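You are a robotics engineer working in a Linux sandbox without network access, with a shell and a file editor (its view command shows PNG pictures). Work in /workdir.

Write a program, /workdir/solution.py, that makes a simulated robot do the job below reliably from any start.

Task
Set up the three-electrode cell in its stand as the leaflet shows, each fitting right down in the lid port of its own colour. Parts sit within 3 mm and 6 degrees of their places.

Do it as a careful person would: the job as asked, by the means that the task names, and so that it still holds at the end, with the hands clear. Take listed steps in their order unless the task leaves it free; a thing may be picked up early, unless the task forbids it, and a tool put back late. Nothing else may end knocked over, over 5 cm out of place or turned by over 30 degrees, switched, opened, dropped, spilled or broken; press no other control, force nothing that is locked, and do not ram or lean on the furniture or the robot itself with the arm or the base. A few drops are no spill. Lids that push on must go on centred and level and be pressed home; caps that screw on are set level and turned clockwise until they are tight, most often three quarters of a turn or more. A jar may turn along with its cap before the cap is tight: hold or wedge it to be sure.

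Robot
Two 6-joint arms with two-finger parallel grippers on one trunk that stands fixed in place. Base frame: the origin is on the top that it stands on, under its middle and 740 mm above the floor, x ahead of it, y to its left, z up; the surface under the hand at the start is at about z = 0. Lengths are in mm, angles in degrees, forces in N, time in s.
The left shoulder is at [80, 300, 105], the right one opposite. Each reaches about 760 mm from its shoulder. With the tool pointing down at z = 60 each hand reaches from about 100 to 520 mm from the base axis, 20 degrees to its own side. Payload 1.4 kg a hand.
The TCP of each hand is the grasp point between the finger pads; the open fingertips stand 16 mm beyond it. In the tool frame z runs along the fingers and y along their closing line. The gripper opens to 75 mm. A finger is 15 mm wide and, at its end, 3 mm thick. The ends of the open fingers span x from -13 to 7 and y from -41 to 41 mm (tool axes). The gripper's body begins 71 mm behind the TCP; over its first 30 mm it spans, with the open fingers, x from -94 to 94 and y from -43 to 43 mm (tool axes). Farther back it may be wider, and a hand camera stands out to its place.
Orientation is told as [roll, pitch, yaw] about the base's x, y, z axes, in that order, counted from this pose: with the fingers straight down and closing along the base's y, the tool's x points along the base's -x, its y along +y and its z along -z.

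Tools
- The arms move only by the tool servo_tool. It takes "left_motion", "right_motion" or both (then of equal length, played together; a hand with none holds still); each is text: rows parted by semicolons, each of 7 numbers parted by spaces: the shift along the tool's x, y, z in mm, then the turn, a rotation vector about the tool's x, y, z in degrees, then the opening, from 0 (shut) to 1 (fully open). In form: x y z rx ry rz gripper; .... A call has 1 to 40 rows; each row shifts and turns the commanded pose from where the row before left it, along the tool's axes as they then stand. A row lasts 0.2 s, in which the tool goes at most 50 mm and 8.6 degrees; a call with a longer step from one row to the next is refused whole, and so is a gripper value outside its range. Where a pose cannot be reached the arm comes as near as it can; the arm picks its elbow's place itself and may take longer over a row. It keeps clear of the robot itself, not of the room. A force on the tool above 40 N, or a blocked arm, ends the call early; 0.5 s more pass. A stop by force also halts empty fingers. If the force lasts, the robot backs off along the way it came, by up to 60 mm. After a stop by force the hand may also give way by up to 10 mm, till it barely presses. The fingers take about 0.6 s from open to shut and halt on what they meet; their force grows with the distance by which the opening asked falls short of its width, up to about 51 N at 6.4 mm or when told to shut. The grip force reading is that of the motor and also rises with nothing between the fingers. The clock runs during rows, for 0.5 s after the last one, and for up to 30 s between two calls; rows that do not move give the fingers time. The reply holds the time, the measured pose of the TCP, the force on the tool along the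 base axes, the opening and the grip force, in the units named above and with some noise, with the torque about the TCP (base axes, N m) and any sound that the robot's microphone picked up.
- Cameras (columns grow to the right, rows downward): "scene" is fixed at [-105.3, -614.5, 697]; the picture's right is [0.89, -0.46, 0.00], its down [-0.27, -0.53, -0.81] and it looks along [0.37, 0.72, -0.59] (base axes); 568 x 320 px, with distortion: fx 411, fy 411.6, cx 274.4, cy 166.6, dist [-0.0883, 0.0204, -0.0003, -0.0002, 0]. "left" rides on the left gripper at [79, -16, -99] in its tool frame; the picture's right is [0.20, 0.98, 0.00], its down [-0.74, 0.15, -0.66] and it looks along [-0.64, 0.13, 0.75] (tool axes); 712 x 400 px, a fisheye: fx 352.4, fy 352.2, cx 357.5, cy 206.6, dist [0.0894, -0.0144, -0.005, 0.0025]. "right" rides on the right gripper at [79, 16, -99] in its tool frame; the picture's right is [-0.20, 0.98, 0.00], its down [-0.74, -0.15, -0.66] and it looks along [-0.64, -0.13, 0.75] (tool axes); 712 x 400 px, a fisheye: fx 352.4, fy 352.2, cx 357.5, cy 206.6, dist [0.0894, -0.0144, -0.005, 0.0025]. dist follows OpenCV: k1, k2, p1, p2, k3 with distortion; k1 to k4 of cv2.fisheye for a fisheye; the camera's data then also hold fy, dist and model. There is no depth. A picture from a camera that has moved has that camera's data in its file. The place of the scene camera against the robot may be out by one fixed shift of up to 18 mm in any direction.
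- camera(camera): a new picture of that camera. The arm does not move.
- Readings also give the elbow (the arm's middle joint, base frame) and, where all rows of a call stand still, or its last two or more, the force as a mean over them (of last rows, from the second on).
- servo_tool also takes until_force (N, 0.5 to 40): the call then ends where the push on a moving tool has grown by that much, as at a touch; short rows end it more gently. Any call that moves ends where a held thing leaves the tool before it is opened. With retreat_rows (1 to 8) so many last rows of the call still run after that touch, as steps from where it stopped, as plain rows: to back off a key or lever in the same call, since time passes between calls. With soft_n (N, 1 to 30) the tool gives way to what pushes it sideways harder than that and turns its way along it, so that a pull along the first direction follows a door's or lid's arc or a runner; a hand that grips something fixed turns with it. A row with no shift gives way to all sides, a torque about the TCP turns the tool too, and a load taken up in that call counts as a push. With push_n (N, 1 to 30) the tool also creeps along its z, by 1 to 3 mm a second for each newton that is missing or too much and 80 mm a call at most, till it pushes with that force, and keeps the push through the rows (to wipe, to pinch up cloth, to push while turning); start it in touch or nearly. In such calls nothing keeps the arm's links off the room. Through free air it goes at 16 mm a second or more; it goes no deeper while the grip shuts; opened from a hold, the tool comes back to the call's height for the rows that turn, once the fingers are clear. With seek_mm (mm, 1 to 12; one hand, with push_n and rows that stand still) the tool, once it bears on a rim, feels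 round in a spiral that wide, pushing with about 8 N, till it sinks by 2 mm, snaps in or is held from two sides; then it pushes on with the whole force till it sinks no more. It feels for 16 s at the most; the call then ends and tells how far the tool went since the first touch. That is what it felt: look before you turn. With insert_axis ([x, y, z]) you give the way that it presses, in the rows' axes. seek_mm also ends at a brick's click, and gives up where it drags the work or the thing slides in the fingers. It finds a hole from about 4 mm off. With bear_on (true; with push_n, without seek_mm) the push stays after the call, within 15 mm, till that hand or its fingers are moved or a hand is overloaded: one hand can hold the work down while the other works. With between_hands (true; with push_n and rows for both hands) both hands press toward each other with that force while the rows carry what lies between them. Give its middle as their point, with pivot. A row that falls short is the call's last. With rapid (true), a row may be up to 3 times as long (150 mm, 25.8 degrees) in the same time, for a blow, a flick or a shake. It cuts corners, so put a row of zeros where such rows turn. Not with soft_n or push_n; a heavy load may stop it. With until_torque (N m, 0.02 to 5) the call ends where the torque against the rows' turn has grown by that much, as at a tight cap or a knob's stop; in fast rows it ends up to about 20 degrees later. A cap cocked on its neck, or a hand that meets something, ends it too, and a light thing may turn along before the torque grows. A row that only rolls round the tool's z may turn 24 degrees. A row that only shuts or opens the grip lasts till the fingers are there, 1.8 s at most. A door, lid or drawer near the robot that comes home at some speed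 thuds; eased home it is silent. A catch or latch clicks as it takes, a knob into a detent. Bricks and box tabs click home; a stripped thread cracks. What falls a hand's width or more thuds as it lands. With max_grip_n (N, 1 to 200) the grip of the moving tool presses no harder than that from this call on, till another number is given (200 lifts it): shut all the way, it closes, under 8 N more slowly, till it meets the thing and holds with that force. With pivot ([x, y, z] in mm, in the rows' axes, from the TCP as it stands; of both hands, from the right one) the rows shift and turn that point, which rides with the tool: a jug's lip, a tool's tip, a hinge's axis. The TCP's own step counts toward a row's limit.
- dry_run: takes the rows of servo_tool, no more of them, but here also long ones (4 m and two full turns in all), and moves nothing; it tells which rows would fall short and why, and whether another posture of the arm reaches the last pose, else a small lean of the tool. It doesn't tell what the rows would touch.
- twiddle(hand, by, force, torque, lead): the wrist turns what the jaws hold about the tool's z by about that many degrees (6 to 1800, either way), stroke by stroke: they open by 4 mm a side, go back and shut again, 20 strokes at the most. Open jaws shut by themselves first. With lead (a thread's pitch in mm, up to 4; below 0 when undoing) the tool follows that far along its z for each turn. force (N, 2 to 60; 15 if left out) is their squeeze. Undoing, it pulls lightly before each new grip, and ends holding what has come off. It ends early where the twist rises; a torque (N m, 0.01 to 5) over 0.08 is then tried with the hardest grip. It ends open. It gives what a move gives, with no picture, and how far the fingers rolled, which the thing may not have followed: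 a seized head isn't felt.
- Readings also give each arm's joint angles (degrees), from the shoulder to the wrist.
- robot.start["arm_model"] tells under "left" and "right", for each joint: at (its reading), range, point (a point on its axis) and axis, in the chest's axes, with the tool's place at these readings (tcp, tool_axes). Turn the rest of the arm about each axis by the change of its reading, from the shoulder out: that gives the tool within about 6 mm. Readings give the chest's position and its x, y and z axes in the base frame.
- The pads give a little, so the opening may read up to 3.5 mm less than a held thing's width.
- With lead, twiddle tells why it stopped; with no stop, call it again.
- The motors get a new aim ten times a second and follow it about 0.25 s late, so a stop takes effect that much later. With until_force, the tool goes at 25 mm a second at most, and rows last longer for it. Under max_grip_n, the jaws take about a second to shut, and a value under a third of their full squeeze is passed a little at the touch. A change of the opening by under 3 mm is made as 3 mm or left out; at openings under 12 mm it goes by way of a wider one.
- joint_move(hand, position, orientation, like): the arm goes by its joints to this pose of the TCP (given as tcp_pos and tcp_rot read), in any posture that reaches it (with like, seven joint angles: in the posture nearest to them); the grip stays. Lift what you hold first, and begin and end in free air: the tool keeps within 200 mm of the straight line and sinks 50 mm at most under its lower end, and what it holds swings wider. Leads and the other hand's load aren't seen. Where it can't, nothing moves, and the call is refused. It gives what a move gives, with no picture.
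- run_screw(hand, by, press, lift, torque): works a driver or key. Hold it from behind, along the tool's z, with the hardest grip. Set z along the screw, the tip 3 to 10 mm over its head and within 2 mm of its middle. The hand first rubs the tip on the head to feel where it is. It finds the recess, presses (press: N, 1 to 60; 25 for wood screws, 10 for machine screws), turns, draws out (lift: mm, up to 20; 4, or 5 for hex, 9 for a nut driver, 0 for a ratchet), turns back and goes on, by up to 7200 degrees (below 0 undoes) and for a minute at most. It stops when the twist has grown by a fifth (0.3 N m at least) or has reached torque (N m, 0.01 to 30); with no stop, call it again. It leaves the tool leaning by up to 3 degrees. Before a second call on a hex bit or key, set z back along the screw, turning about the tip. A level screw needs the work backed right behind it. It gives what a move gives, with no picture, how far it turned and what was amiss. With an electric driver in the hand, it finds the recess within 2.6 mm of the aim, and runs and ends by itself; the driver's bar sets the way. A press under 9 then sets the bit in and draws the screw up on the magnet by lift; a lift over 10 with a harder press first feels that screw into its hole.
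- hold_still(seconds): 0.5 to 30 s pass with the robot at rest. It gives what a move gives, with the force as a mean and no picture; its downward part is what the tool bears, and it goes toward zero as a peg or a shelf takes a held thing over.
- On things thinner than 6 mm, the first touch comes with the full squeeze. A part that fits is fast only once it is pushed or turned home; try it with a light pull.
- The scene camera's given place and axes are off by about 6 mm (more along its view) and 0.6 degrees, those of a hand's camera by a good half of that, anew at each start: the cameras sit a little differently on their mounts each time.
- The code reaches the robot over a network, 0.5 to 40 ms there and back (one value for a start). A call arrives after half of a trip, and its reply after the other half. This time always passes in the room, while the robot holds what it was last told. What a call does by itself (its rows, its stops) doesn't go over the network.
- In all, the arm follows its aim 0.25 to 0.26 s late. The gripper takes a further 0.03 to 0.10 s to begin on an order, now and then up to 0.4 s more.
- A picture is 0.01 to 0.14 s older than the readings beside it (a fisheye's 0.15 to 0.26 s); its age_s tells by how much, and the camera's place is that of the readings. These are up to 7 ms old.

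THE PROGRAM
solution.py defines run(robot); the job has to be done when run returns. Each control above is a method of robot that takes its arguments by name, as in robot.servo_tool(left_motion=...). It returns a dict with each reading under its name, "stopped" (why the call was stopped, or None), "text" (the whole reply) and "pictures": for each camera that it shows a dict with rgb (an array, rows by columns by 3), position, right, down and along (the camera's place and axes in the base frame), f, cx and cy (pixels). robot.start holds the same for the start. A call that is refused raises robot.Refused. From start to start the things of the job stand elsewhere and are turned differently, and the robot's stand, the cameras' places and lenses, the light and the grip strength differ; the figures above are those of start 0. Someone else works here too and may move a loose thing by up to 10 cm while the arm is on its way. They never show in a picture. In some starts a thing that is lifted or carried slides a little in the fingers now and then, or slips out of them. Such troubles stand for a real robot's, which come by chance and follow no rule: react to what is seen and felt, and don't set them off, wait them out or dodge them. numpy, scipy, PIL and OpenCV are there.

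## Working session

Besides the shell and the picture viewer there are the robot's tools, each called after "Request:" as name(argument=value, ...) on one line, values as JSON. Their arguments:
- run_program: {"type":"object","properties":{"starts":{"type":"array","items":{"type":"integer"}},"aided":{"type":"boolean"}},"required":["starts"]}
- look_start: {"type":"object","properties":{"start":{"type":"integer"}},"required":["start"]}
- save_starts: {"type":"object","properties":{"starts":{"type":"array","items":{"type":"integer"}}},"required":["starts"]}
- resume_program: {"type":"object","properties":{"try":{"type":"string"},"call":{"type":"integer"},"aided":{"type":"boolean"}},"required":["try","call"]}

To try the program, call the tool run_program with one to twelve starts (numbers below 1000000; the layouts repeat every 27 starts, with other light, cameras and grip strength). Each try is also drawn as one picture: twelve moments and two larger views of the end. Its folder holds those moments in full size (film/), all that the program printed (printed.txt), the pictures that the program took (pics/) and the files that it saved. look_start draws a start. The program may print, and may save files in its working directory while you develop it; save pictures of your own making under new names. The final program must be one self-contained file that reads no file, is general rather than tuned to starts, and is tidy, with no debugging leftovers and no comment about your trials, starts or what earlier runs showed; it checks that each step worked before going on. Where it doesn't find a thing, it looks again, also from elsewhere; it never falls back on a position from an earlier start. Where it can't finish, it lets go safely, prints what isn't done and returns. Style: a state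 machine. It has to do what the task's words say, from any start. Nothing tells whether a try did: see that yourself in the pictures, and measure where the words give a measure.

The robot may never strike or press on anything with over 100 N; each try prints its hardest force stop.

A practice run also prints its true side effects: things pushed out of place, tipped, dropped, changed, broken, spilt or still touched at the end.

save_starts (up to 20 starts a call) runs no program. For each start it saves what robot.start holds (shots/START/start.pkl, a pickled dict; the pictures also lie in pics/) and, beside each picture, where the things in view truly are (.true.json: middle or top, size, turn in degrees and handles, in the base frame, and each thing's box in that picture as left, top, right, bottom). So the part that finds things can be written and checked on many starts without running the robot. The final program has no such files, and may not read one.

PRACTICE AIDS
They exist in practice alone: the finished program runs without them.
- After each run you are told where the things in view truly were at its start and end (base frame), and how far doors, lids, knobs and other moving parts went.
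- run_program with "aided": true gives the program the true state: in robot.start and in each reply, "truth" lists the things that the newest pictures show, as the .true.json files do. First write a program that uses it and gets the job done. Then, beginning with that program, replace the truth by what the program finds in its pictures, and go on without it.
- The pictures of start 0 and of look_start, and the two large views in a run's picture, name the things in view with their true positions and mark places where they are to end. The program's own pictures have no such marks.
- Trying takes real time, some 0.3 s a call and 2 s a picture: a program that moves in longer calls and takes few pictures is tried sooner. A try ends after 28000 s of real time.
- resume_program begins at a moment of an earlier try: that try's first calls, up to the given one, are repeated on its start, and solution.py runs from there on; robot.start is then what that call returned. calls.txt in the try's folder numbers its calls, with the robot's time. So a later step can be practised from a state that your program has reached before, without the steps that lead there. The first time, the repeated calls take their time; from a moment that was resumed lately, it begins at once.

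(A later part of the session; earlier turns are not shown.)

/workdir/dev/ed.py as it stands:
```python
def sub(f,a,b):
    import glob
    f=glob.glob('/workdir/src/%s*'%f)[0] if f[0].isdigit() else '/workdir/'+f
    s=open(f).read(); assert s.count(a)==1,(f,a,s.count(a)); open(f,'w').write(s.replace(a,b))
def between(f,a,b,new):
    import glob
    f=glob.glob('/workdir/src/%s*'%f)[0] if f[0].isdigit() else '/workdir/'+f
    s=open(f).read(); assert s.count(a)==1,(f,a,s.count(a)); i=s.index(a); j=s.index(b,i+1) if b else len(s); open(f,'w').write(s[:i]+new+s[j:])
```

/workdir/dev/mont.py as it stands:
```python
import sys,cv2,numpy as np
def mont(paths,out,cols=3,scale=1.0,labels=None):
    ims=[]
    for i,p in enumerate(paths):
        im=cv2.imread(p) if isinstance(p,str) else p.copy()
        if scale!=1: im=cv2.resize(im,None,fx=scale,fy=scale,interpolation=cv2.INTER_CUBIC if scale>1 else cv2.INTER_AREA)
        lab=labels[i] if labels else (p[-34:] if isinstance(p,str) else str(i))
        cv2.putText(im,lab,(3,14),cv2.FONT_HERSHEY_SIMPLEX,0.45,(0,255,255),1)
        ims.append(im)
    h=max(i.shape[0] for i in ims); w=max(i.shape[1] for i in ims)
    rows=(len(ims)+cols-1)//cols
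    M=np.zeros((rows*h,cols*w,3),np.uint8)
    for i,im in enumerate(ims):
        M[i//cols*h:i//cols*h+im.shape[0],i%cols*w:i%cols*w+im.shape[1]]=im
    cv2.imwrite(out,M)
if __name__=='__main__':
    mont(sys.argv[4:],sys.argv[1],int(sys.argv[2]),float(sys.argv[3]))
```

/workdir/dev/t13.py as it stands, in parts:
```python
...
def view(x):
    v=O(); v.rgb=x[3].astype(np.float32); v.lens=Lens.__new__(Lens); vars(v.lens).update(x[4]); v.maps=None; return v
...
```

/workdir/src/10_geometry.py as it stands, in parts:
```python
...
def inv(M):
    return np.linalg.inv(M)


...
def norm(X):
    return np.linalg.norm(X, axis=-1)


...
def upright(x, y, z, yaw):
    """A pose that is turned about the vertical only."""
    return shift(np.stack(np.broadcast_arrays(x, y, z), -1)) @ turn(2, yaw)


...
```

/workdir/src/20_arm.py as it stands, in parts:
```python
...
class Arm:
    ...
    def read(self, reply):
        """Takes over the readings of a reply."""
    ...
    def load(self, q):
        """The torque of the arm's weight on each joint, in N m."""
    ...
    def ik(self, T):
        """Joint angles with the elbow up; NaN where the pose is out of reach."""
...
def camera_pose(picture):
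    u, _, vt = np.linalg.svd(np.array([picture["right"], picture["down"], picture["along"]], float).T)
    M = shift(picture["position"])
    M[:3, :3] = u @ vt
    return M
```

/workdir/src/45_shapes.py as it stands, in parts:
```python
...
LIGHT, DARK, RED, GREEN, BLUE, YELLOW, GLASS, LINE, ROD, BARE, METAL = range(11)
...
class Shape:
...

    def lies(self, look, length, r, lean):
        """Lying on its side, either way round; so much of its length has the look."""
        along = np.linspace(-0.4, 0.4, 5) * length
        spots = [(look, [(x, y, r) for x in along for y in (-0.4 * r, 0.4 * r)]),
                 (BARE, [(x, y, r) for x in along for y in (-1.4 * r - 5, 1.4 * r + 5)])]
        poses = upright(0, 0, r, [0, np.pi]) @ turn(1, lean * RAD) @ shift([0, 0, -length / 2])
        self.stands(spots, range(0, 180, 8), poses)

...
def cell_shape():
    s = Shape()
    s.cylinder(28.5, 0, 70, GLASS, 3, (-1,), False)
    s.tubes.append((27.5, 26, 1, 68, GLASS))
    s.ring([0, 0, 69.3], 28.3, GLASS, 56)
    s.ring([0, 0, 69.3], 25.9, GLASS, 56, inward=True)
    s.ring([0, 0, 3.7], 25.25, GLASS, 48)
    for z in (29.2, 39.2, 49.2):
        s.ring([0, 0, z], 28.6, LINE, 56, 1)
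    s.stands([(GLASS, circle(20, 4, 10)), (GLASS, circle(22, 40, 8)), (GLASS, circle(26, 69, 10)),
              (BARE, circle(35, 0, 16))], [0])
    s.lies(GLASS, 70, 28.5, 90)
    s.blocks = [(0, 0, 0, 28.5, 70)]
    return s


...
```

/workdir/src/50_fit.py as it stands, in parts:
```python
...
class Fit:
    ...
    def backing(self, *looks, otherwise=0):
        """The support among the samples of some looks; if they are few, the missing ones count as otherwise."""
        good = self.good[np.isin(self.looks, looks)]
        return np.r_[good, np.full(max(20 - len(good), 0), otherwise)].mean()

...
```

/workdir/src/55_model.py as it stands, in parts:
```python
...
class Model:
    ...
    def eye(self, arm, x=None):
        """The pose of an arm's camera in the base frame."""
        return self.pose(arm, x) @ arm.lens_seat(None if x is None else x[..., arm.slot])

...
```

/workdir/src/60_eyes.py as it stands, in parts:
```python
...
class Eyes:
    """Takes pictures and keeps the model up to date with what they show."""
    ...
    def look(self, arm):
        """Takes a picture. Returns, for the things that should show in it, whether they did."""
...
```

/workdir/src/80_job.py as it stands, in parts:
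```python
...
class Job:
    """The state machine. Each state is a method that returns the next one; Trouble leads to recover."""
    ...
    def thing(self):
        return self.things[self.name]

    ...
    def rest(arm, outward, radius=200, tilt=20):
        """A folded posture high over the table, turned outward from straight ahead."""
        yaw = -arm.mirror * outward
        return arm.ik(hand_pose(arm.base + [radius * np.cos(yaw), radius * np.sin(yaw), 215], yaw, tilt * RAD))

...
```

```bash
cd /workdir/dev; cat lib.py | head -30; cat > t30.py <<'E'
from lib import *
import json
from PIL import Image
note=lambda *w:None
start=pickle.load(open('/workdir/runs/029_start3026/log.pkl','rb'))[0]
P='/workdir/runs/028_start3026/pics/'
print('same start picture', (np.array(Image.open(P+'000_left.png').convert('RGB'))==start['pictures']['left']['rgb']).all())
class R:
    class Refused(Exception): pass
    def camera(s,camera): return {'pictures':{camera:s.pic}}
r=R(); r.start=start; j=Job(r)
j.arms[0].width=j.arms[1].width=0
for a in j.arms: a.q=j.rest(a,0)
old=Eyes.fit_afresh
def spy(self,view,thing,W):
    f=old(self,view,thing,W)
    if thing.name=='cell' and thing.fell:
        e=self.model.eye(view.arm)
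        print('     ',W[:3,3].round(),W[:3,2].round(1),'d%.0f sup %.2f line %.2f n%d sh%.2f su%.0f'%(norm(e[:3,3]-W[:3,3]),f.support,f.backing(LINE),f.count,f.share,f.surprise),'nline',(f.looks==LINE).sum(),f.holds)
    return f
Eyes.fit_afresh=spy
for f in sorted(glob.glob(P+'*.json')):
    n=int(f.split('/')[-1][:3]); side=f.split('_')[-1][:-5]
    if n==0 or n>109: continue
    r.pic=json.load(open(f)); r.pic['rgb']=np.array(Image.open(f[:-4]+'png').convert('RGB'))
    a=[a for a in j.arms if a.side==side][0]
    a.tcp=camera_pose(r.pic)@inv(a.mount); a.q=a.ik(a.tcp); a.width=75 if side=='left' and n>=11 else 0
    if n>=25: j.things['cell'].lost=j.things['cell'].fell=True
    seen=j.eyes.look(a); print(n,side,seen)
E
python3 t30.py
```

```text
import sys,glob,pickle,json,os,time
sys.path.insert(0,'/workdir/dev')
for _f in sorted(glob.glob('/workdir/src/*.py')): exec(compile(open(_f).read(),_f,'exec'))
from mont import mont
np.set_printoptions(precision=2,suppress=True,linewidth=200)
class Fake:
    def __init__(s,start): s.start=start
def shot(n): return pickle.load(open(f'/workdir/shots/{n}/start.pkl','rb'))
same start picture True
5 left {'lid': True, 'green': True, 'blue': True, 'red': True, 'black': True, 'yellow': True, 'rack': True}
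8 right {'stand': True, 'green': True, 'blue': True, 'red': True, 'black': True, 'rack': True, 'cell': True}
11 left {'lid': True}
13 left {'lid': True, 'cell': True}
      [ 615. -293.    0.] [0. 0. 1.] d753 sup 0.32 line 0.37 n227 sh0.97 su0 nline 78 False
      [294. 256.   0.] [0. 0. 1.] d257 sup 0.16 line 0.26 n171 sh0.74 su1 nline 42 False
      [ 580. -272.   28.] [-0.7  0.7  0. ] d709 sup 0.27 line 0.53 n231 sh1.00 su0 nline 60 False
      [ 530. -224.   28.] [ 0.7 -0.7  0. ] d642 sup 0.36 line 0.35 n76 sh1.00 su3 nline 60 False
      [302. 261.  28.] [1.  0.3 0. ] d240 sup 0.44 line 0.35 n55 sh0.84 su0 nline 68 False
      [370. 281.  28.] [-1.  -0.3  0. ] d290 sup 0.19 line 0.39 n202 sh0.86 su6 nline 69 False
      [ 191. -306.   28.] [-0.2  1.   0. ] d593 sup 0.21 line 0.10 n83 sh0.28 su26 nline 6 False
      [ 175. -238.   28.] [ 0.2 -1.   0. ] d528 sup 0.13 line 0.30 n26 sh0.33 su19 nline 20 False
      [ 182. -355.   28.] [0. 1. 0.] d639 sup 0.09 line 0.29 n97 sh0.48 su6 nline 24 False
      [ 184. -285.   28.] [-0. -1.  0.] d573 sup 0.00 line 0.00 n41 sh0.39 suinf nline 0 False
      found []
25 left {'stand': True, 'lid': True, 'green': True, 'blue': True, 'red': True, 'black': True, 'yellow': True, 'rack': True}
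      [297. 262.   0.] [0. 0. 1.] d474 sup 0.28 line 0.24 n177 sh0.83 su0 nline 75 False
      [636. 517.   0.] [0. 0. 1.] d846 sup 0.41 line 0.60 n143 sh0.62 su0 nline 55 False
      [265. 203.  28.] [0.7 0.7 0. ] d401 sup 0.68 line 0.42 n56 sh1.00 su33 nline 66 False
      [311. 255.  28.] [-0.7 -0.7  0. ] d460 sup 0.30 line 0.38 n207 sh0.92 su0 nline 69 False
      [561. 480.  28.] [0.8 0.5 0. ] d765 sup 0.50 line 0.31 n45 sh0.69 su39 nline 64 False
      [621. 518.  28.] [-0.8 -0.5  0. ] d829 sup 0.32 line 0.21 n151 sh0.71 su2 nline 58 False
      [535. 476.  28.] [0.9 0.4 0. ] d746 sup 0.60 line 0.42 n40 sh0.56 su43 nline 52 False
      [599. 504.  28.] [-0.9 -0.4  0. ] d806 sup 0.43 line 0.35 n114 sh0.63 su14 nline 55 False
      [ 53. 164.  28.] [0. 1. 0.] d341 sup 0.22 line 0.25 n77 sh1.00 su13 nline 68 False
      [ 55. 234.  28.] [-0. -1.  0.] d396 sup 0.07 line 0.14 n232 sh1.00 su11 nline 69 False
      [  6. 159.  28.] [0.8 0.6 0. ] d347 sup 0.09 line 0.16 n66 sh0.89 su9 nline 75 False
      [ 60. 203.  28.] [-0.8 -0.6  0. ] d371 sup 0.19 line 0.16 n209 sh0.97 su9 nline 75 False
      found []
30 right {'stand': True}
      [312. 277.   0.] [0. 0. 1.] d322 sup 0.17 line 0.26 n214 sh0.88 su13 nline 58 False
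      [324. 241.  28.] [-0.5  0.9  0. ] d331 sup 0.13 line 0.22 n197 sh0.83 su3 nline 49 False
      [288. 301.  28.] [ 0.5 -0.9  0. ] d278 sup 0.29 line 0.15 n61 sh0.86 su1 nline 66 False
      [667. 319.  28.] [0.3 1.  0. ] d565 sup 0.32 line 0.19 n60 sh0.84 su36 nline 78 False
      [689. 385.  28.] [-0.3 -1.   0. ] d574 sup 0.40 line 0.35 n45 sh1.00 su0 nline 75 False
      [668. 413.  28.] [0. 1. 0.] d552 sup 0.24 line 0.15 n74 sh1.00 su33 nline 78 False
      [670. 483.  28.] [-0. -1.  0.] d554 sup 0.19 line 0.21 n74 sh1.00 su19 nline 75 False
      [668. 416.  28.] [0. 1. 0.] d552 sup 0.28 line 0.13 n46 sh1.00 su31 nline 78 False
      [670. 486.  28.] [-0. -1.  0.] d554 sup 0.20 line 0.25 n74 sh1.00 su20 nline 75 False
      [679. 516.  28.] [-0.9  0.5  0. ] d565 sup 0.18 line 0.21 n233 sh1.00 su22 nline 75 False
      [617. 548.  28.] [ 0.9 -0.5  0. ] d513 sup 0.21 line 0.16 n76 sh1.00 su23 nline 63 False
      found []
32 left {'stand': True, 'lid': True}
      [ 678. -278.    0.] [0. 0. 1.] d516 sup 0.10 line 0.16 n233 sh1.00 su1 nline 75 False
      [ 621. -323.    0.] [0. 0. 1.] d485 sup 0.21 line 0.32 n233 sh1.00 su1 nline 72 False
      [ 591. -314.    0.] [0. 0. 1.] d464 sup 0.23 line 0.30 n233 sh1.00 su27 nline 70 False
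      [ 621. -302.    0.] [0. 0. 1.] d481 sup 0.20 line 0.17 n233 sh1.00 su1 nline 72 False
      [ 602. -340.   28.] [0. 1. 0.] d456 sup 0.22 line 0.17 n74 sh1.00 su4 nline 75 False
      [ 604. -270.   28.] [-0. -1.  0.] d444 sup 0.46 line 0.43 n76 sh1.00 su2 nline 75 False
      [ 625. -420.   28.] [-1.   0.2  0. ] d497 sup 0.13 line 0.20 n176 sh0.80 su2 nline 61 False
      [ 557. -406.   28.] [ 1.  -0.2  0. ] d451 sup 0.22 line 0.31 n63 sh0.65 su3 nline 32 False
      [ 700. -306.   28.] [-1.   0.2  0. ] d518 sup 0.16 line 0.24 n233 sh1.00 su5 nline 72 False
      [ 632. -292.   28.] [ 1.  -0.2  0. ] d466 sup 0.34 line 0.20 n76 sh1.00 su31 nline 69 False
      [ 673. -303.   28.] [-1.   0.2  0. ] d497 sup 0.17 line 0.09 n233 sh1.00 su9 nline 75 False
      [ 605. -289.   28.] [ 1.  -0.2  0. ] d447 sup 0.28 line 0.24 n76 sh1.00 su0 nline 72 False
      [ 703. -285.   28.] [-1.   0.2  0. ] d517 sup 0.10 line 0.11 n233 sh1.00 su6 nline 72 False
      [ 635. -271.   28.] [ 1.  -0.2  0. ] d465 sup 0.18 line 0.26 n76 sh1.00 su26 nline 72 False
      found []
35 right {}
      [300. 256.   0.] [0. 0. 1.] d399 sup 0.17 line 0.18 n232 sh1.00 su1 nline 66 False
      [272. 255.  28.] [1.  0.3 0. ] d372 sup 0.82 line 0.93 n74 sh0.98 su0 nline 75 True
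      [340. 275.  28.] [-1.  -0.3  0. ] d392 sup 0.33 line 0.57 n223 sh0.97 su0 nline 72 False
      [  37. -488.   28.] [1. 0. 0.] d664 sup 0.14 line 0.15 n190 sh0.85 su3 nline 78 False
      [ 107. -488.   28.] [-1.  0.  0.] d645 sup 0.41 line 0.36 n69 sh0.99 su33 nline 75 False
      [ 84. 336.  28.] [0.8 0.5 0. ] d451 sup 0.12 line 0.12 n42 sh0.91 su2 nline 72 False
      [144. 374.  28.] [-0.8 -0.5  0. ] d458 sup 0.11 line 0.17 n110 sh0.88 su3 nline 75 False
      found [(np.float64(0.82), np.float64(0.93), np.int64(74), array([272., 255.,  28.]), array([1. , 0.3, 0. ]))]
38 left {'stand': True, 'green': True, 'red': True, 'yellow': True, 'rack': True, 'cell': True}
      [288. 255.  28.] [0.8 0.6 0. ] d192 sup 0.79 line 0.73 n42 sh0.75 su0 nline 66 False
      [342. 299.  28.] [-0.8 -0.6  0. ] d236 sup 0.54 line 0.97 n146 sh0.72 su0 nline 69 True
      [530. 569.  28.] [0. 1. 0.] d512 sup 0.40 line 0.38 n76 sh1.00 su0 nline 69 False
      [532. 639.  28.] [-0. -1.  0.] d562 sup 0.28 line 0.28 n234 sh1.00 su0 nline 75 False
      [530. 602.  28.] [0. 1. 0.] d534 sup 0.38 line 0.35 n76 sh1.00 su0 nline 75 False
      [532. 672.  28.] [-0. -1.  0.] d586 sup 0.36 line 0.44 n233 sh1.00 su31 nline 72 False
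      [538. 521.  28.] [-0.1  1.   0. ] d488 sup 0.28 line 0.28 n76 sh1.00 su6 nline 75 False
      [530. 591.  28.] [ 0.1 -1.   0. ] d527 sup 0.25 line 0.24 n201 sh0.86 su15 nline 75 False
      [532. 635.  28.] [-0.1  1.   0. ] d559 sup 0.43 line 0.38 n76 sh1.00 su0 nline 72 False
      [524. 705.  28.] [ 0.1 -1.   0. ] d606 sup 0.32 line 0.41 n233 sh1.00 su0 nline 75 False
      found [(np.float64(0.54), np.float64(0.97), np.int64(146), array([342., 299.,  28.]), array([-0.8, -0.6,  0. ]))]
41 left {'lid': True, 'cell': True}
      [ 678. -530.    0.] [0. 0. 1.] d509 sup 0.04 line 0.01 n233 sh1.00 su0 nline 72 False
      [ 631. -542.   28.] [1. 0. 0.] d460 sup 0.19 line 0.07 n77 sh1.00 su2 nline 75 False
      [ 701. -542.   28.] [-1.  0.  0.] d506 sup 0.12 line 0.09 n233 sh1.00 su1 nline 75 False
      [ 115. -533.   28.] [1. 0. 0.] d431 sup 0.17 line 0.25 n233 sh1.00 su3 nline 75 False
      [ 185. -533.   28.] [-1.  0.  0.] d397 sup 0.28 line 0.23 n76 sh1.00 su0 nline 75 False
      [  82. -533.   28.] [1. 0. 0.] d450 sup 0.20 line 0.25 n233 sh1.00 su3 nline 75 False
      [ 152. -533.   28.] [-1.  0.  0.] d412 sup 0.24 line 0.10 n76 sh1.00 su2 nline 72 False
      [ 199. -557.   28.] [1. 0. 0.] d398 sup 0.09 line 0.15 n233 sh1.00 su10 nline 72 False
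      [ 269. -557.   28.] [-1.  0.  0.] d378 sup 0.23 line 0.13 n76 sh1.00 su17 nline 75 False
      [ 196. -536.   28.] [1. 0. 0.] d394 sup 0.15 line 0.16 n234 sh1.00 su6 nline 75 False
      [ 266. -536.   28.] [-1.  0.  0.] d372 sup 0.23 line 0.13 n76 sh1.00 su1 nline 75 False
      found []
44 right {}
      [ 609. -341.    0.] [0. 0. 1.] d711 sup 0.18 line 0.19 n234 sh1.00 su5 nline 75 False
      [ 678. -323.    0.] [0. 0. 1.] d741 sup 0.13 line 0.27 n234 sh1.00 su1 nline 75 False
      [ 609. -302.    0.] [0. 0. 1.] d688 sup 0.36 line 0.43 n234 sh1.00 su0 nline 75 False
      [ 594. -416.    0.] [0. 0. 1.] d753 sup 0.23 line 0.17 n234 sh1.00 su0 nline 75 False
      [ 657. -428.    0.] [0. 0. 1.] d794 sup 0.26 line 0.33 n234 sh1.00 su0 nline 75 False
      [ 552. -426.   28.] [0.8 0.5 0. ] d725 sup 0.14 line 0.08 n46 sh1.00 su5 nline 78 False
      [ 612. -388.   28.] [-0.8 -0.5  0. ] d728 sup 0.20 line 0.09 n75 sh1.00 su3 nline 75 False
      [ 619. -318.   28.] [-0.6  0.8  0. ] d687 sup 0.29 line 0.32 n233 sh1.00 su1 nline 69 False
      [ 575. -262.   28.] [ 0.6 -0.8  0. ] d629 sup 0.48 line 0.25 n75 sh1.00 su0 nline 69 False
      [ 593. -382.   28.] [0. 1. 0.] d714 sup 0.18 line 0.27 n234 sh1.00 su7 nline 75 False
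      [ 595. -312.   28.] [-0. -1.  0.] d670 sup 0.21 line 0.15 n76 sh1.00 su8 nline 75 False
      found []
47 left {'green': True, 'blue': True, 'red': True, 'black': True, 'yellow': True, 'rack': True}
      [ 678. -545.    0.] [0. 0. 1.] d507 sup 0.09 line 0.10 n234 sh1.00 su1 nline 72 False
      [ 678. -464.    0.] [0. 0. 1.] d509 sup 0.10 line 0.11 n233 sh1.00 su1 nline 72 False
      [ 678. -434.    0.] [0. 0. 1.] d514 sup 0.08 line 0.15 n234 sh1.00 su2 nline 72 False
      [ 689. -550.   28.] [-1.   0.1  0. ] d496 sup 0.18 line 0.25 n233 sh1.00 su9 nline 72 False
      [ 619. -546.   28.] [ 1.  -0.1  0. ] d446 sup 0.24 line 0.14 n76 sh1.00 su16 nline 70 False
      [ 169. -542.   28.] [1. 0. 0.] d363 sup 0.13 line 0.07 n234 sh1.00 su15 nline 75 False
      [ 239. -542.   28.] [-1.  0.  0.] d340 sup 0.24 line 0.19 n76 sh1.00 su11 nline 72 False
      [ 648. -468.   28.] [0.8 0.5 0. ] d468 sup 0.27 line 0.21 n76 sh1.00 su5 nline 72 False
      [ 708. -430.   28.] [-0.8 -0.5  0. ] d517 sup 0.09 line 0.13 n233 sh1.00 su10 nline 75 False
      [ 226. -571.   28.] [0.9 0.4 0. ] d347 sup 0.13 line 0.03 n233 sh0.98 su20 nline 75 False
      [ 290. -543.   28.] [-0.9 -0.4  0. ] d332 sup 0.12 line 0.13 n77 sh1.00 su2 nline 75 False
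      [ 323. -577.   28.] [-1.   0.1  0. ] d335 sup 0.20 line 0.08 n38 sh0.94 su3 nline 72 False
      [ 253. -573.   28.] [ 1.  -0.1  0. ] d340 sup 0.16 line 0.07 n114 sh0.93 su7 nline 69 False
      found []
49 right {}
      [ 12. 192.  28.] [0.8 0.5 0. ] d506 sup 0.05 line 0.16 n221 sh0.85 su3 nline 75 False
      [ 72. 230.  28.] [-0.8 -0.5  0. ] d483 sup 0.08 line 0.12 n71 sh0.84 su13 nline 75 False
      found []
52 left {'stand': True, 'green': True, 'red': True, 'black': True, 'rack': True}
      [678. 556.   0.] [0. 0. 1.] d624 sup 0.28 line 0.27 n234 sh1.00 su1 nline 75 False
      [630. 535.   0.] [0. 0. 1.] d576 sup 0.22 line 0.33 n233 sh1.00 su4 nline 78 False
      [588. 532.   0.] [0. 0. 1.] d543 sup 0.27 line 0.39 n214 sh0.93 su0 nline 77 False
      [543. 510.  28.] [0.8 0.5 0. ] d487 sup 0.32 line 0.26 n77 sh1.00 su1 nline 65 False
      [603. 548.  28.] [-0.8 -0.5  0. ] d552 sup 0.20 line 0.25 n231 sh1.00 su12 nline 64 False
      [576. 516.  28.] [0.8 0.6 0. ] d514 sup 0.20 line 0.28 n77 sh1.00 su17 nline 69 False
      [630. 560.  28.] [-0.8 -0.6  0. ] d579 sup 0.26 line 0.33 n231 sh1.00 su0 nline 63 False
      [667. 364.  28.] [0.3 1.  0. ] d530 sup 0.32 line 0.20 n66 sh0.85 su39 nline 75 False
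      [689. 430.  28.] [-0.3 -1.   0. ] d569 sup 0.20 line 0.19 n215 sh0.91 su21 nline 75 False
      [490. 290.  28.] [1.  0.1 0. ] d361 sup 0.38 line 0.21 n62 sh0.76 su0 nline 43 False
      [560. 300.  28.] [-1.  -0.1  0. ] d422 sup 0.26 line 0.34 n163 sh0.69 su0 nline 38 False
      found []
54 left {'lid': True}
      [ 144. -617.    0.] [0. 0. 1.] d654 sup 0.00 line 0.00 n0 sh0.00 suinf nline 0 False
      [ 153. -665.    0.] [0. 0. 1.] d694 sup 0.00 line 0.00 n0 sh0.00 suinf nline 0 False
      [ 120. -497.    0.] [0. 0. 1.] d559 sup 0.00 line 0.00 n0 sh0.00 suinf nline 0 False
      [  47. -259.   28.] [0. 1. 0.] d394 sup 0.04 line 0.11 n191 sh0.85 su2 nline 75 False
      [  49. -189.   28.] [-0. -1.  0.] d370 sup 0.08 line 0.11 n74 sh0.97 su7 nline 72 False
      [ 156. -653.   28.] [-0.5  0.9  0. ] d669 sup 0.00 line 0.00 n0 sh0.00 suinf nline 0 False
      [ 121. -593.   28.] [ 0.5 -0.9  0. ] d615 sup 0.00 line 0.00 n0 sh0.00 suinf nline 0 False
      [ 26. -31.  28.] [0. 1. 0.] d365 sup 0.23 line 0.32 n76 sh1.00 su6 nline 75 False
      [28. 39. 28.] [-0. -1.  0.] d382 sup 0.18 line 0.24 n234 sh1.00 su6 nline 75 False
      [-22. -33.  28.] [1.  0.3 0. ] d375 sup 0.23 line 0.25 n122 sh1.00 su8 nline 75 False
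      [ 46. -13.  28.] [-1.  -0.3  0. ] d366 sup 0.24 line 0.33 n77 sh1.00 su0 nline 75 False
      found []
57 left {'blue': True, 'yellow': True, 'rack': True}
      [ 663. -455.    0.] [0. 0. 1.] d534 sup 0.08 line 0.06 n234 sh1.00 su1 nline 72 False
      [ 657. -287.    0.] [0. 0. 1.] d535 sup 0.29 line 0.31 n234 sh1.00 su1 nline 72 False
      [ 603. -323.    0.] [0. 0. 1.] d490 sup 0.27 line 0.27 n233 sh1.00 su0 nline 75 False
      [ 663. -425.    0.] [0. 0. 1.] d531 sup 0.09 line 0.07 n234 sh1.00 su1 nline 74 False
      [ 618. -302.    0.] [0. 0. 1.] d504 sup 0.29 line 0.31 n233 sh1.00 su0 nline 72 False
      [ 602. -349.   28.] [0. 1. 0.] d467 sup 0.38 line 0.24 n76 sh1.00 su1 nline 75 False
      [ 604. -279.   28.] [-0. -1.  0.] d480 sup 0.26 line 0.31 n122 sh1.00 su3 nline 78 False
      [ 631. -459.   28.] [-1.   0.2  0. ] d492 sup 0.14 line 0.31 n233 sh1.00 su7 nline 72 False
      [ 563. -445.   28.] [ 1.  -0.2  0. ] d440 sup 0.38 line 0.28 n76 sh1.00 su0 nline 72 False
      [ 689. -538.   28.] [-1.   0.1  0. ] d553 sup 0.10 line 0.08 n233 sh1.00 su9 nline 72 False
      [ 619. -534.   28.] [ 1.  -0.1  0. ] d499 sup 0.19 line 0.14 n76 sh1.00 su1 nline 69 False
      [ 643. -420.   28.] [-1.   0.2  0. ] d497 sup 0.10 line 0.14 n233 sh1.00 su5 nline 72 False
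      [ 575. -406.   28.] [ 1.  -0.2  0. ] d446 sup 0.30 line 0.13 n77 sh1.00 su0 nline 69 False
      [ 632. -285.   28.] [1.  0.3 0. ] d500 sup 0.49 line 0.36 n76 sh1.00 su0 nline 69 False
      [ 700. -265.   28.] [-1.  -0.3  0. ] d556 sup 0.27 line 0.36 n233 sh1.00 su0 nline 69 False
      found []
59 right {}
      [300. 253.   0.] [0. 0. 1.] d319 sup 0.22 line 0.20 n232 sh0.97 su2 nline 69 False
      [327. 277.   0.] [0. 0. 1.] d344 sup 0.22 line 0.32 n233 sh1.00 su1 nline 72 False
      [307. 248.  28.] [0.7 0.7 0. ] d298 sup 0.44 line 0.16 n78 sh1.00 su0 nline 67 False
      [353. 300.  28.] [-0.7 -0.7  0. ] d352 sup 0.41 line 0.62 n232 sh1.00 su0 nline 68 False
      [522. 489.  28.] [0.8 0.5 0. ] d577 sup 0.24 line 0.33 n76 sh1.00 su14 nline 66 False
      [582. 527.  28.] [-0.8 -0.5  0. ] d640 sup 0.28 line 0.18 n196 sh0.79 su1 nline 49 False
      [544. 500.  28.] [0.9 0.4 0. ] d598 sup 0.61 line 0.42 n76 sh0.69 su31 nline 55 False
      [608. 528.  28.] [-0.9 -0.4  0. ] d658 sup 0.37 line 0.45 n189 sh0.76 su2 nline 56 False
      [520. 464.  28.] [0.7 0.7 0. ] d558 sup 0.24 line 0.27 n76 sh1.00 su3 nline 60 False
      [566. 516.  28.] [-0.7 -0.7  0. ] d623 sup 0.21 line 0.28 n226 sh0.99 su3 nline 60 False
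      [686. 438.  28.] [-0.2  1.   0. ] d658 sup 0.42 line 0.27 n55 sh0.79 su0 nline 66 False
      [670. 506.  28.] [ 0.2 -1.   0. ] d686 sup 0.29 line 0.33 n234 sh0.88 su41 nline 72 False
      found []
62 left {'stand': True, 'lid': True}
      [652. 528.  28.] [-0.9  0.5  0. ] d520 sup 0.24 line 0.37 n233 sh1.00 su27 nline 78 False
      [590. 560.  28.] [ 0.9 -0.5  0. ] d478 sup 0.47 line 0.42 n76 sh1.00 su0 nline 69 False
      [604. 545.  28.] [1.  0.1 0. ] d485 sup 0.32 line 0.30 n76 sh1.00 su0 nline 66 False
      [674. 555.  28.] [-1.  -0.1  0. ] d545 sup 0.25 line 0.27 n232 sh0.98 su18 nline 71 False
      [635. 545.  28.] [-1.   0.1  0. ] d510 sup 0.21 line 0.28 n233 sh1.00 su11 nline 72 False
      [565. 549.  28.] [ 1.  -0.1  0. ] d455 sup 0.43 line 0.39 n77 sh1.00 su0 nline 69 False
      [536. 540.  28.] [1.  0.3 0. ] d430 sup 0.40 line 0.39 n77 sh1.00 su4 nline 67 False
      [604. 560.  28.] [-1.  -0.3  0. ] d488 sup 0.19 line 0.32 n232 sh1.00 su22 nline 69 False
      [703. 529.  28.] [-0.8  0.6  0. ] d564 sup 0.25 line 0.31 n195 sh0.72 su16 nline 49 False
      [647. 571.  28.] [ 0.8 -0.6  0. ] d527 sup 0.45 line 0.40 n70 sh0.77 su28 nline 35 False
      found []
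65 left {}
      [ 645. -320.    0.] [0. 0. 1.] d501 sup 0.22 line 0.33 n234 sh1.00 su6 nline 72 False
      [ 615. -302.    0.] [0. 0. 1.] d484 sup 0.21 line 0.29 n233 sh1.00 su2 nline 72 False
      [ 678. -329.    0.] [0. 0. 1.] d523 sup 0.12 line 0.20 n233 sh1.00 su20 nline 75 False
      [ 654. -278.    0.] [0. 0. 1.] d520 sup 0.20 line 0.19 n234 sh1.00 su5 nline 75 False
      [ 597. -314.    0.] [0. 0. 1.] d469 sup 0.28 line 0.33 n233 sh1.00 su0 nline 72 False
      [ 571. -334.   28.] [0.9 0.4 0. ] d426 sup 0.37 line 0.20 n77 sh1.00 su0 nline 69 False
      [ 635. -306.   28.] [-0.9 -0.4  0. ] d480 sup 0.20 line 0.28 n232 sh1.00 su5 nline 72 False
      [ 628. -334.   28.] [0.9 0.4 0. ] d467 sup 0.40 line 0.32 n77 sh1.00 su1 nline 69 False
      [ 692. -306.   28.] [-0.9 -0.4  0. ] d523 sup 0.20 line 0.14 n232 sh1.00 su3 nline 69 False
      [ 626. -279.   28.] [1.  0.3 0. ] d482 sup 0.37 line 0.29 n77 sh1.00 su1 nline 72 False
      [ 694. -259.   28.] [-1.  -0.3  0. ] d539 sup 0.23 line 0.22 n233 sh1.00 su3 nline 69 False
      [ 667. -266.   28.] [0.3 1.  0. ] d517 sup 0.16 line 0.17 n77 sh1.00 su10 nline 72 False
      [ 689. -200.   28.] [-0.3 -1.   0. ] d560 sup 0.10 line 0.09 n233 sh1.00 su4 nline 75 False
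      found []
70 right {}
      [294. 253.   0.] [0. 0. 1.] d396 sup 0.31 line 0.33 n183 sh0.84 su0 nline 75 False
      [330. 289.   0.] [0. 0. 1.] d432 sup 0.29 line 0.24 n182 sh0.83 su0 nline 75 False
      [280. 227.  28.] [0.6 0.8 0. ] d356 sup 0.68 line 0.59 n77 sh1.00 su0 nline 69 False
      [320. 285.  28.] [-0.6 -0.8  0. ] d412 sup 0.30 line 0.26 n233 sh1.00 su1 nline 69 False
      [ 68. 164.  28.] [0. 1. 0.] d340 sup 0.19 line 0.21 n77 sh1.00 su7 nline 66 False
      [ 70. 234.  28.] [-0. -1.  0.] d389 sup 0.09 line 0.18 n233 sh1.00 su15 nline 72 False
      [ 88. 314.  28.] [0.9 0.4 0. ] d447 sup 0.24 line 0.32 n53 sh0.66 su28 nline 66 False
      [152. 342.  28.] [-0.9 -0.4  0. ] d457 sup 0.16 line 0.28 n113 sh0.98 su3 nline 75 False
      found []
72 right {'stand': True}
      [ 666. -287.    0.] [0. 0. 1.] d553 sup 0.23 line 0.23 n218 sh0.89 su6 nline 70 False
      [ 636. -293.    0.] [0. 0. 1.] d528 sup 0.24 line 0.30 n211 sh0.84 su7 nline 50 False
      [ 600. -299.    0.] [0. 0. 1.] d498 sup 0.23 line 0.16 n209 sh0.85 su9 nline 51 False
      [ 561. -431.    0.] [0. 0. 1.] d479 sup 0.09 line 0.07 n149 sh0.58 su10 nline 72 False
      [ 645. -101.    0.] [0. 0. 1.] d578 sup 0.08 line 0.13 n234 sh1.00 su2 nline 75 False
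      [ 607. -432.   28.] [-1.   0.2  0. ] d499 sup 0.20 line 0.33 n182 sh0.83 su3 nline 60 False
      [ 539. -418.   28.] [ 1.  -0.2  0. ] d442 sup 0.23 line 0.30 n75 sh0.68 su11 nline 23 False
      [ 618. -314.   28.] [-0.9  0.3  0. ] d496 sup 0.19 line 0.35 n203 sh0.82 su7 nline 43 False
      [ 552. -290.   28.] [ 0.9 -0.3  0. ] d443 sup 0.24 line 0.26 n75 sh0.69 su19 nline 31 False
      [ 601. -287.   28.] [1. 0. 0.] d483 sup 0.40 line 0.29 n53 sh0.83 su0 nline 65 False
      [ 671. -287.   28.] [-1.  0.  0.] d543 sup 0.27 line 0.23 n201 sh0.90 su0 nline 66 False
      [ 655. -292.   28.] [0.7 0.7 0. ] d528 sup 0.27 line 0.25 n76 sh1.00 su1 nline 69 False
      [ 701. -240.   28.] [-0.7 -0.7  0. ] d574 sup 0.12 line 0.14 n234 sh1.00 su5 nline 72 False
      [ 682. -241.   28.] [-0.1  1.   0. ] d557 sup 0.28 line 0.17 n76 sh1.00 su0 nline 75 False
      [ 674. -171.   28.] [ 0.1 -1.   0. ] d565 sup 0.16 line 0.18 n122 sh1.00 su27 nline 78 False
      found []
75 right {}
      [559. 644.  28.] [-0.1  1.   0. ] d455 sup 0.25 line 0.25 n76 sh1.00 su17 nline 72 False
      [551. 714.  28.] [ 0.1 -1.   0. ] d481 sup 0.24 line 0.35 n234 sh1.00 su12 nline 78 False
      [562. 596.  28.] [-0.1  1.   0. ] d442 sup 0.24 line 0.23 n76 sh1.00 su1 nline 75 False
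      [554. 666.  28.] [ 0.1 -1.   0. ] d461 sup 0.28 line 0.36 n74 sh1.00 su0 nline 75 False
      [563. 533.  28.] [0. 1. 0.] d430 sup 0.25 line 0.23 n77 sh1.00 su36 nline 75 False
      [565. 603.  28.] [-0. -1.  0.] d446 sup 0.24 line 0.25 n233 sh1.00 su8 nline 75 False
      [538. 638.  28.] [-0.1  1.   0. ] d442 sup 0.20 line 0.16 n77 sh1.00 su4 nline 75 False
      [530. 708.  28.] [ 0.1 -1.   0. ] d468 sup 0.21 line 0.19 n233 sh1.00 su26 nline 75 False
      [532. 545.  28.] [1.  0.1 0. ] d415 sup 0.20 line 0.31 n76 sh1.00 su11 nline 72 False
      [602. 555.  28.] [-1.  -0.1  0. ] d457 sup 0.33 line 0.46 n233 sh1.00 su0 nline 72 False
      found []
77 left {'lid': True}
      found []
80 right {'green': True, 'blue': True, 'red': True, 'black': True, 'yellow': True, 'rack': True}
      [ 585. -440.    0.] [0. 0. 1.] d445 sup 0.14 line 0.19 n234 sh1.00 su1 nline 72 False
      [ 588. -422.    0.] [0. 0. 1.] d445 sup 0.18 line 0.21 n233 sh1.00 su9 nline 75 False
      [ 654. -458.    0.] [0. 0. 1.] d505 sup 0.11 line 0.17 n234 sh1.00 su0 nline 75 False
      [ 621. -455.    0.] [0. 0. 1.] d477 sup 0.16 line 0.16 n233 sh1.00 su1 nline 75 False
      [ 630. -419.    0.] [0. 0. 1.] d479 sup 0.17 line 0.24 n233 sh1.00 su9 nline 75 False
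      [ 602. -433.   28.] [-1.   0.1  0. ] d442 sup 0.15 line 0.20 n232 sh1.00 su4 nline 69 False
      [ 532. -429.   28.] [ 1.  -0.1  0. ] d384 sup 0.31 line 0.18 n76 sh1.00 su1 nline 66 False
      [ 632. -457.   28.] [-1.   0.1  0. ] d471 sup 0.15 line 0.25 n232 sh1.00 su30 nline 69 False
      [ 562. -453.   28.] [ 1.  -0.1  0. ] d413 sup 0.36 line 0.23 n76 sh1.00 su0 nline 66 False
      [ 662. -529.   28.] [-1.   0.1  0. ] d515 sup 0.10 line 0.09 n233 sh1.00 su2 nline 69 False
      [ 592. -525.   28.] [ 1.  -0.1  0. ] d456 sup 0.17 line 0.17 n77 sh1.00 su17 nline 66 False
      [ 672. -237.   28.] [0.2 1.  0. ] d515 sup 0.31 line 0.08 n50 sh0.67 su33 nline 64 False
      [ 684. -169.   28.] [-0.2 -1.   0. ] d547 sup 0.22 line 0.13 n176 sh0.60 su19 nline 54 False
      [ 669. -441.   28.] [0.2 1.  0. ] d501 sup 0.28 line 0.39 n38 sh0.92 su2 nline 71 False
      [ 681. -373.   28.] [-0.2 -1.   0. ] d506 sup 0.23 line 0.20 n76 sh0.80 su17 nline 75 False
      found []
82 right {}
      [ 567. -449.    0.] [0. 0. 1.] d1024 sup 0.23 line 0.36 n213 sh0.95 su6 nline 75 False
      [ 603. -524.    0.] [0. 0. 1.] d1106 sup 0.32 line 0.29 n200 sh0.89 su0 nline 75 False
      [ 612. -542.    0.] [0. 0. 1.] d1125 sup 0.32 line 0.32 n200 sh0.89 su0 nline 78 False
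      [ 565. -356.   28.] [-0.8  0.6  0. ] d937 sup 0.21 line 0.20 n124 sh0.43 su28 nline 8 False
      [ 509. -314.   28.] [ 0.8 -0.6  0. ] d875 sup 0.33 line 0.67 n42 sh0.46 su3 nline 21 False
      [ 568. -396.   28.] [-0.6  0.8  0. ] d972 sup 0.38 line 0.00 n100 sh0.42 su0 nline 15 False
      [ 524. -340.   28.] [ 0.6 -0.8  0. ] d905 sup 0.55 line 0.65 n43 sh0.47 su4 nline 16 False
      [308. 238.  28.] [-0.5  0.9  0. ] d342 sup 0.31 line 0.20 n90 sh0.34 su2 nline 15 False
      [274. 298.  28.] [ 0.5 -0.9  0. ] d288 sup 0.71 line 0.15 n37 sh0.24 su36 nline 3 False
      [ 609. -531.   28.] [0.2 1.  0. ] d1110 sup 0.28 line 0.31 n165 sh0.77 su0 nline 72 False
      [ 621. -463.   28.] [-0.2 -1.   0. ] d1055 sup 0.64 line 0.59 n23 sh0.59 su0 nline 68 False
      found []
85 left {'stand': True, 'lid': True}
      [ 678. -533.    0.] [0. 0. 1.] d562 sup 0.09 line 0.08 n234 sh0.98 su3 nline 75 False
      [ 678. -554.    0.] [0. 0. 1.] d569 sup 0.10 line 0.07 n234 sh1.00 su1 nline 75 False
      [ 601. -527.   28.] [1. 0. 0.] d484 sup 0.17 line 0.12 n76 sh0.83 su14 nline 68 False
      [ 671. -527.   28.] [-1.  0.  0.] d541 sup 0.13 line 0.17 n233 sh0.93 su6 nline 66 False
      [  58. -521.   28.] [1. 0. 0.] d335 sup 0.14 line 0.15 n233 sh1.00 su9 nline 72 False
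      [ 128. -521.   28.] [-1.  0.  0.] d308 sup 0.22 line 0.16 n76 sh1.00 su16 nline 75 False
      [ 112. -521.   28.] [1. 0. 0.] d313 sup 0.09 line 0.12 n233 sh1.00 su6 nline 75 False
      [ 182. -521.   28.] [-1.  0.  0.] d296 sup 0.25 line 0.12 n76 sh1.00 su8 nline 75 False
      [ 696. -629.   28.] [-0.5  0.9  0. ] d601 sup 0.09 line 0.05 n233 sh1.00 su11 nline 75 False
      [ 660. -569.   28.] [ 0.5 -0.9  0. ] d547 sup 0.19 line 0.14 n76 sh1.00 su27 nline 70 False
      [ 663. -648.   28.] [0.4 0.9 0. ] d585 sup 0.11 line 0.12 n122 sh1.00 su12 nline 75 False
      [ 693. -586.   28.] [-0.4 -0.9  0. ] d581 sup 0.35 line 0.19 n76 sh1.00 su0 nline 75 False
      found []
87 right {}
      [525. 465.  28.] [0.8 0.6 0. ] d600 sup 0.34 line 0.42 n76 sh1.00 su2 nline 60 False
      [579. 509.  28.] [-0.8 -0.6  0. ] d659 sup 0.19 line 0.29 n233 sh1.00 su5 nline 66 False
      [ 80. 161.  28.] [0. 1. 0.] d377 sup 0.23 line 0.27 n76 sh1.00 su18 nline 64 False
      [ 82. 231.  28.] [-0. -1.  0.] d421 sup 0.10 line 0.32 n233 sh1.00 su4 nline 72 False
      found []
90 right {'stand': True}
      [ 666. -437.    0.] [0. 0. 1.] d486 sup 0.14 line 0.31 n219 sh0.84 su9 nline 75 False
      [ 651. -458.    0.] [0. 0. 1.] d482 sup 0.07 line 0.08 n233 sh1.00 su3 nline 72 False
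      [ 594. -419.    0.] [0. 0. 1.] d433 sup 0.19 line 0.15 n233 sh1.00 su1 nline 72 False
      [ 678. -482.    0.] [0. 0. 1.] d509 sup 0.18 line 0.12 n185 sh0.83 su6 nline 75 False
      [ 621. -446.    0.] [0. 0. 1.] d459 sup 0.09 line 0.08 n233 sh1.00 su2 nline 72 False
      [ 619. -438.   28.] [-0.9  0.5  0. ] d435 sup 0.12 line 0.21 n233 sh1.00 su3 nline 72 False
      [ 557. -406.   28.] [ 0.9 -0.5  0. ] d386 sup 0.28 line 0.24 n77 sh1.00 su0 nline 72 False
      [ 706. -462.   28.] [-0.9  0.5  0. ] d505 sup 0.23 line 0.17 n230 sh0.91 su6 nline 69 False
      [ 644. -430.   28.] [ 0.9 -0.5  0. ] d450 sup 0.34 line 0.28 n76 sh1.00 su3 nline 69 False
      [ 703. -429.   28.] [-0.9  0.5  0. ] d493 sup 0.19 line 0.21 n228 sh0.81 su12 nline 72 False
      [ 641. -397.   28.] [ 0.9 -0.5  0. ] d439 sup 0.27 line 0.22 n43 sh0.68 su3 nline 59 False
      found []
93 right {'yellow': True, 'rack': True}
      found []
95 left {}
      [ 612. -323.    0.] [0. 0. 1.] d455 sup 0.25 line 0.27 n120 sh0.63 su0 nline 70 False
      [ 638. -313.   28.] [-1.   0.1  0. ] d449 sup 0.20 line 0.14 n156 sh0.80 su4 nline 64 False
      [ 568. -309.   28.] [ 1.  -0.1  0. ] d403 sup 0.22 line 0.15 n57 sh0.57 su6 nline 26 False
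      found []
97 right {'green': True, 'blue': True, 'red': True, 'black': True, 'yellow': True, 'rack': True}
      [101.  51.  28.] [-0.2  1.   0. ] d658 sup 0.18 line 0.20 n52 sh0.51 su1 nline 18 False
      [ 85. 119.  28.] [ 0.2 -1.   0. ] d721 sup 0.06 line 0.35 n109 sh0.39 su13 nline 14 False
      [ 166. -539.   28.] [1. 0. 0.] d308 sup 0.20 line 0.12 n122 sh1.00 su7 nline 75 False
      [ 236. -539.   28.] [-1.  0.  0.] d296 sup 0.29 line 0.29 n77 sh1.00 su0 nline 72 False
      found []
100 right {'blue': True, 'yellow': True, 'rack': True}
      [318. 274.   0.] [0. 0. 1.] d366 sup 0.24 line 0.30 n231 sh1.00 su3 nline 63 False
      [280. 236.  28.] [0.6 0.8 0. ] d361 sup 0.31 line 0.31 n234 sh1.00 su1 nline 75 False
      [320. 294.  28.] [-0.6 -0.8  0. ] d331 sup 0.78 line 0.74 n77 sh1.00 su10 nline 72 False
      [556. 526.  28.] [1. 0. 0.] d401 sup 0.30 line 0.26 n76 sh1.00 su39 nline 72 False
      [626. 526.  28.] [-1.  0.  0.] d448 sup 0.17 line 0.33 n233 sh1.00 su23 nline 72 False
      found []
102 left {'stand': True, 'lid': True}
      [303. 268.   0.] [0. 0. 1.] d296 sup 0.26 line 0.30 n176 sh0.75 su0 nline 27 False
      [591. 535.   0.] [0. 0. 1.] d549 sup 0.33 line 0.25 n152 sh0.54 su31 nline 63 False
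      [300. 240.  28.] [0.4 0.9 0. ] d265 sup 0.21 line 0.25 n43 sh0.75 su6 nline 72 False
      [330. 302.  28.] [-0.4 -0.9  0. ] d284 sup 0.57 line 0.78 n144 sh0.69 su0 nline 68 False
      [545. 531.  28.] [1.  0.3 0. ] d503 sup 0.50 line 0.32 n47 sh0.64 su0 nline 47 False
      [613. 551.  28.] [-1.  -0.3  0. ] d558 sup 0.29 line 0.35 n163 sh0.70 su1 nline 52 False
      [137. 371.  28.] [-1.   0.1  0. ] d308 sup 0.06 line 0.07 n73 sh0.84 su4 nline 60 False
      [ 67. 375.  28.] [ 1.  -0.1  0. ] d338 sup 0.06 line 0.13 n178 sh0.78 su8 nline 63 False
      [346. 394.  28.] [-0.7  0.7  0. ] d324 sup 0.05 line 0.06 n51 sh0.79 su27 nline 72 False
      [296. 442.  28.] [ 0.7 -0.7  0. ] d338 sup 0.15 line 0.20 n87 sh0.74 su8 nline 75 False
      found []
107 left {'lid': True}
      [297. 256.   0.] [0. 0. 1.] d411 sup 0.23 line 0.24 n232 sh1.00 su1 nline 63 False
      [277. 236.  28.] [0.7 0.7 0. ] d374 sup 0.87 line 0.96 n77 sh1.00 su0 nline 75 True
      [323. 288.  28.] [-0.7 -0.7  0. ] d405 sup 0.55 line 0.76 n233 sh1.00 su0 nline 72 False
      [ 31. -16.  28.] [-0.4  0.9  0. ] d409 sup 0.22 line 0.21 n62 sh0.74 su10 nline 71 False
      [ 5. 48. 28.] [ 0.4 -0.9  0. ] d411 sup 0.25 line 0.22 n121 sh0.86 su4 nline 72 False
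      [15. 30. 28.] [0.4 0.9 0. ] d408 sup 0.11 line 0.17 n234 sh1.00 su5 nline 75 False
      [45. 92. 28.] [-0.4 -0.9  0. ] d389 sup 0.10 line 0.18 n76 sh0.98 su14 nline 73 False
      found [(np.float64(0.87), np.float64(0.96), np.int64(77), array([277., 236.,  28.]), array([0.7, 0.7, 0. ]))]
109 left {'stand': True, 'cell': True}
```

```bash
cd /workdir/dev; cp -r ../src /tmp/src_028; python3 - <<'E'
from ed import *
sub('45','''    def lies(self, look, length, r, lean):
        """Lying on its side, either way round; so much of its length has the look."""''','''    def lies(self, look, length, r, lean, ways=2):
        """Lying on its side, in one of so many ways round; so much of its length has the look."""''')
sub('45','''upright(0, 0, r, [0, np.pi]) @''','''upright(0, 0, r, np.arange(ways) * 2 * np.pi / ways) @''')
sub('45','s.lies(GLASS, 70, 28.5, 90)','s.lies(GLASS, 70, 28.5, 90, 14)')
E
python3 - <<'E'
s=open('/workdir/dev/t30.py').read()
s=s.replace('''        print('     ',W[:3,3].round()''','''        if f.holds or f.support+f.backing(LINE)>1.35: print('     ',(e@f.M)[:3,3].round(),(e@f.M)[:3,2].round(1),'from',W[:3,3].round()''').replace("W[:3,2].round(1),'d%.0f","'d%.0f")
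s=s.replace("seen=j.eyes.look(a); print(n,side,seen)","t=time.time(); seen=j.eyes.look(a); print(n,side,seen.get('cell'),'%.1fs'%(time.time()-t))").replace("note=lambda *w:None","note=lambda *w:None").replace("from lib import *","exec(open('lib.py').read())")
open('/workdir/dev/t30.py','w').write(s)
E
python3 t30.py | awk '/^ /{print;next}{printf "%s | ", $0; if(p)print ""}'
```

```text
same start picture True | 5 left None 2.3s | 8 right True 2.2s | 11 left None 0.5s | 13 left True 0.6s | 25 left None 6.4s | 30 right None 5.1s |       [280. 241.  29.] [ 0.8  0.6 -0. ] from [273. 261.  28.] d295 sup 0.87 line 0.89 n56 sh0.88 su0 nline 72 True
32 left True 4.6s | 35 right None 5.1s | 38 left None 4.1s |       [289. 248.  28.] [0.8 0.6 0. ] from [288. 255.  28.] d192 sup 0.79 line 0.73 n42 sh0.75 su0 nline 66 False
      [342. 290.  28.] [-0.8 -0.6  0. ] from [342. 299.  28.] d236 sup 0.54 line 0.97 n146 sh0.71 su0 nline 69 True
      [289. 248.  28.] [ 0.8  0.6 -0. ] from [281. 268.  28.] d190 sup 0.80 line 0.74 n44 sh0.75 su16 nline 66 False
41 left True 6.0s | 44 right None 4.9s | 47 left None 3.9s | 49 right None 4.5s | 52 left None 1.2s | 54 left None 4.6s | 57 left None 3.0s | 59 right None 5.4s |       [281. 241.  29.] [ 0.8  0.6 -0. ] from [307. 248.  28.] d298 sup 0.75 line 0.67 n78 sh0.99 su7 nline 66 False
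      [281. 241.  29.] [ 0.8  0.6 -0. ] from [298. 261.  28.] d302 sup 0.74 line 0.65 n76 sh0.99 su0 nline 69 False
62 left None 4.7s | 65 left None 4.5s | 70 right None 4.2s |       [280. 242.  29.] [ 0.8  0.6 -0. ] from [265. 253.  28.] d376 sup 0.74 line 0.62 n76 sh1.00 su1 nline 69 False
72 right None 4.1s | 75 right None 5.6s | 77 left None 5.2s | 80 right None 0.4s | 82 right None 4.5s | 85 left None 3.3s | 87 right None 3.5s | 90 right None 3.1s | 93 right None 3.1s | 95 left None 0.2s | 97 right None 1.3s | 100 right None 1.5s |       [335. 286.  29.] [-0.8 -0.6 -0. ] from [333. 286.  28.] d336 sup 0.76 line 0.72 n76 sh1.00 su0 nline 72 False
      [335. 286.  29.] [-0.8 -0.6 -0. ] from [323. 297.  28.] d330 sup 0.77 line 0.72 n76 sh1.00 su0 nline 72 False
102 left None 4.1s |       [334. 286.  28.] [-0.8 -0.6 -0. ] from [342. 293.  28.] d286 sup 0.57 line 0.78 n144 sh0.69 su0 nline 68 False
107 left None 3.6s |       [281. 243.  29.] [ 0.8  0.6 -0. ] from [277. 236.  28.] d374 sup 0.86 line 0.96 n77 sh1.00 su0 nline 75 True
      [281. 243.  29.] [ 0.8  0.6 -0. ] from [268. 249.  28.] d378 sup 0.86 line 0.96 n77 sh1.00 su0 nline 75 True
109 left True 3.4s | 
```

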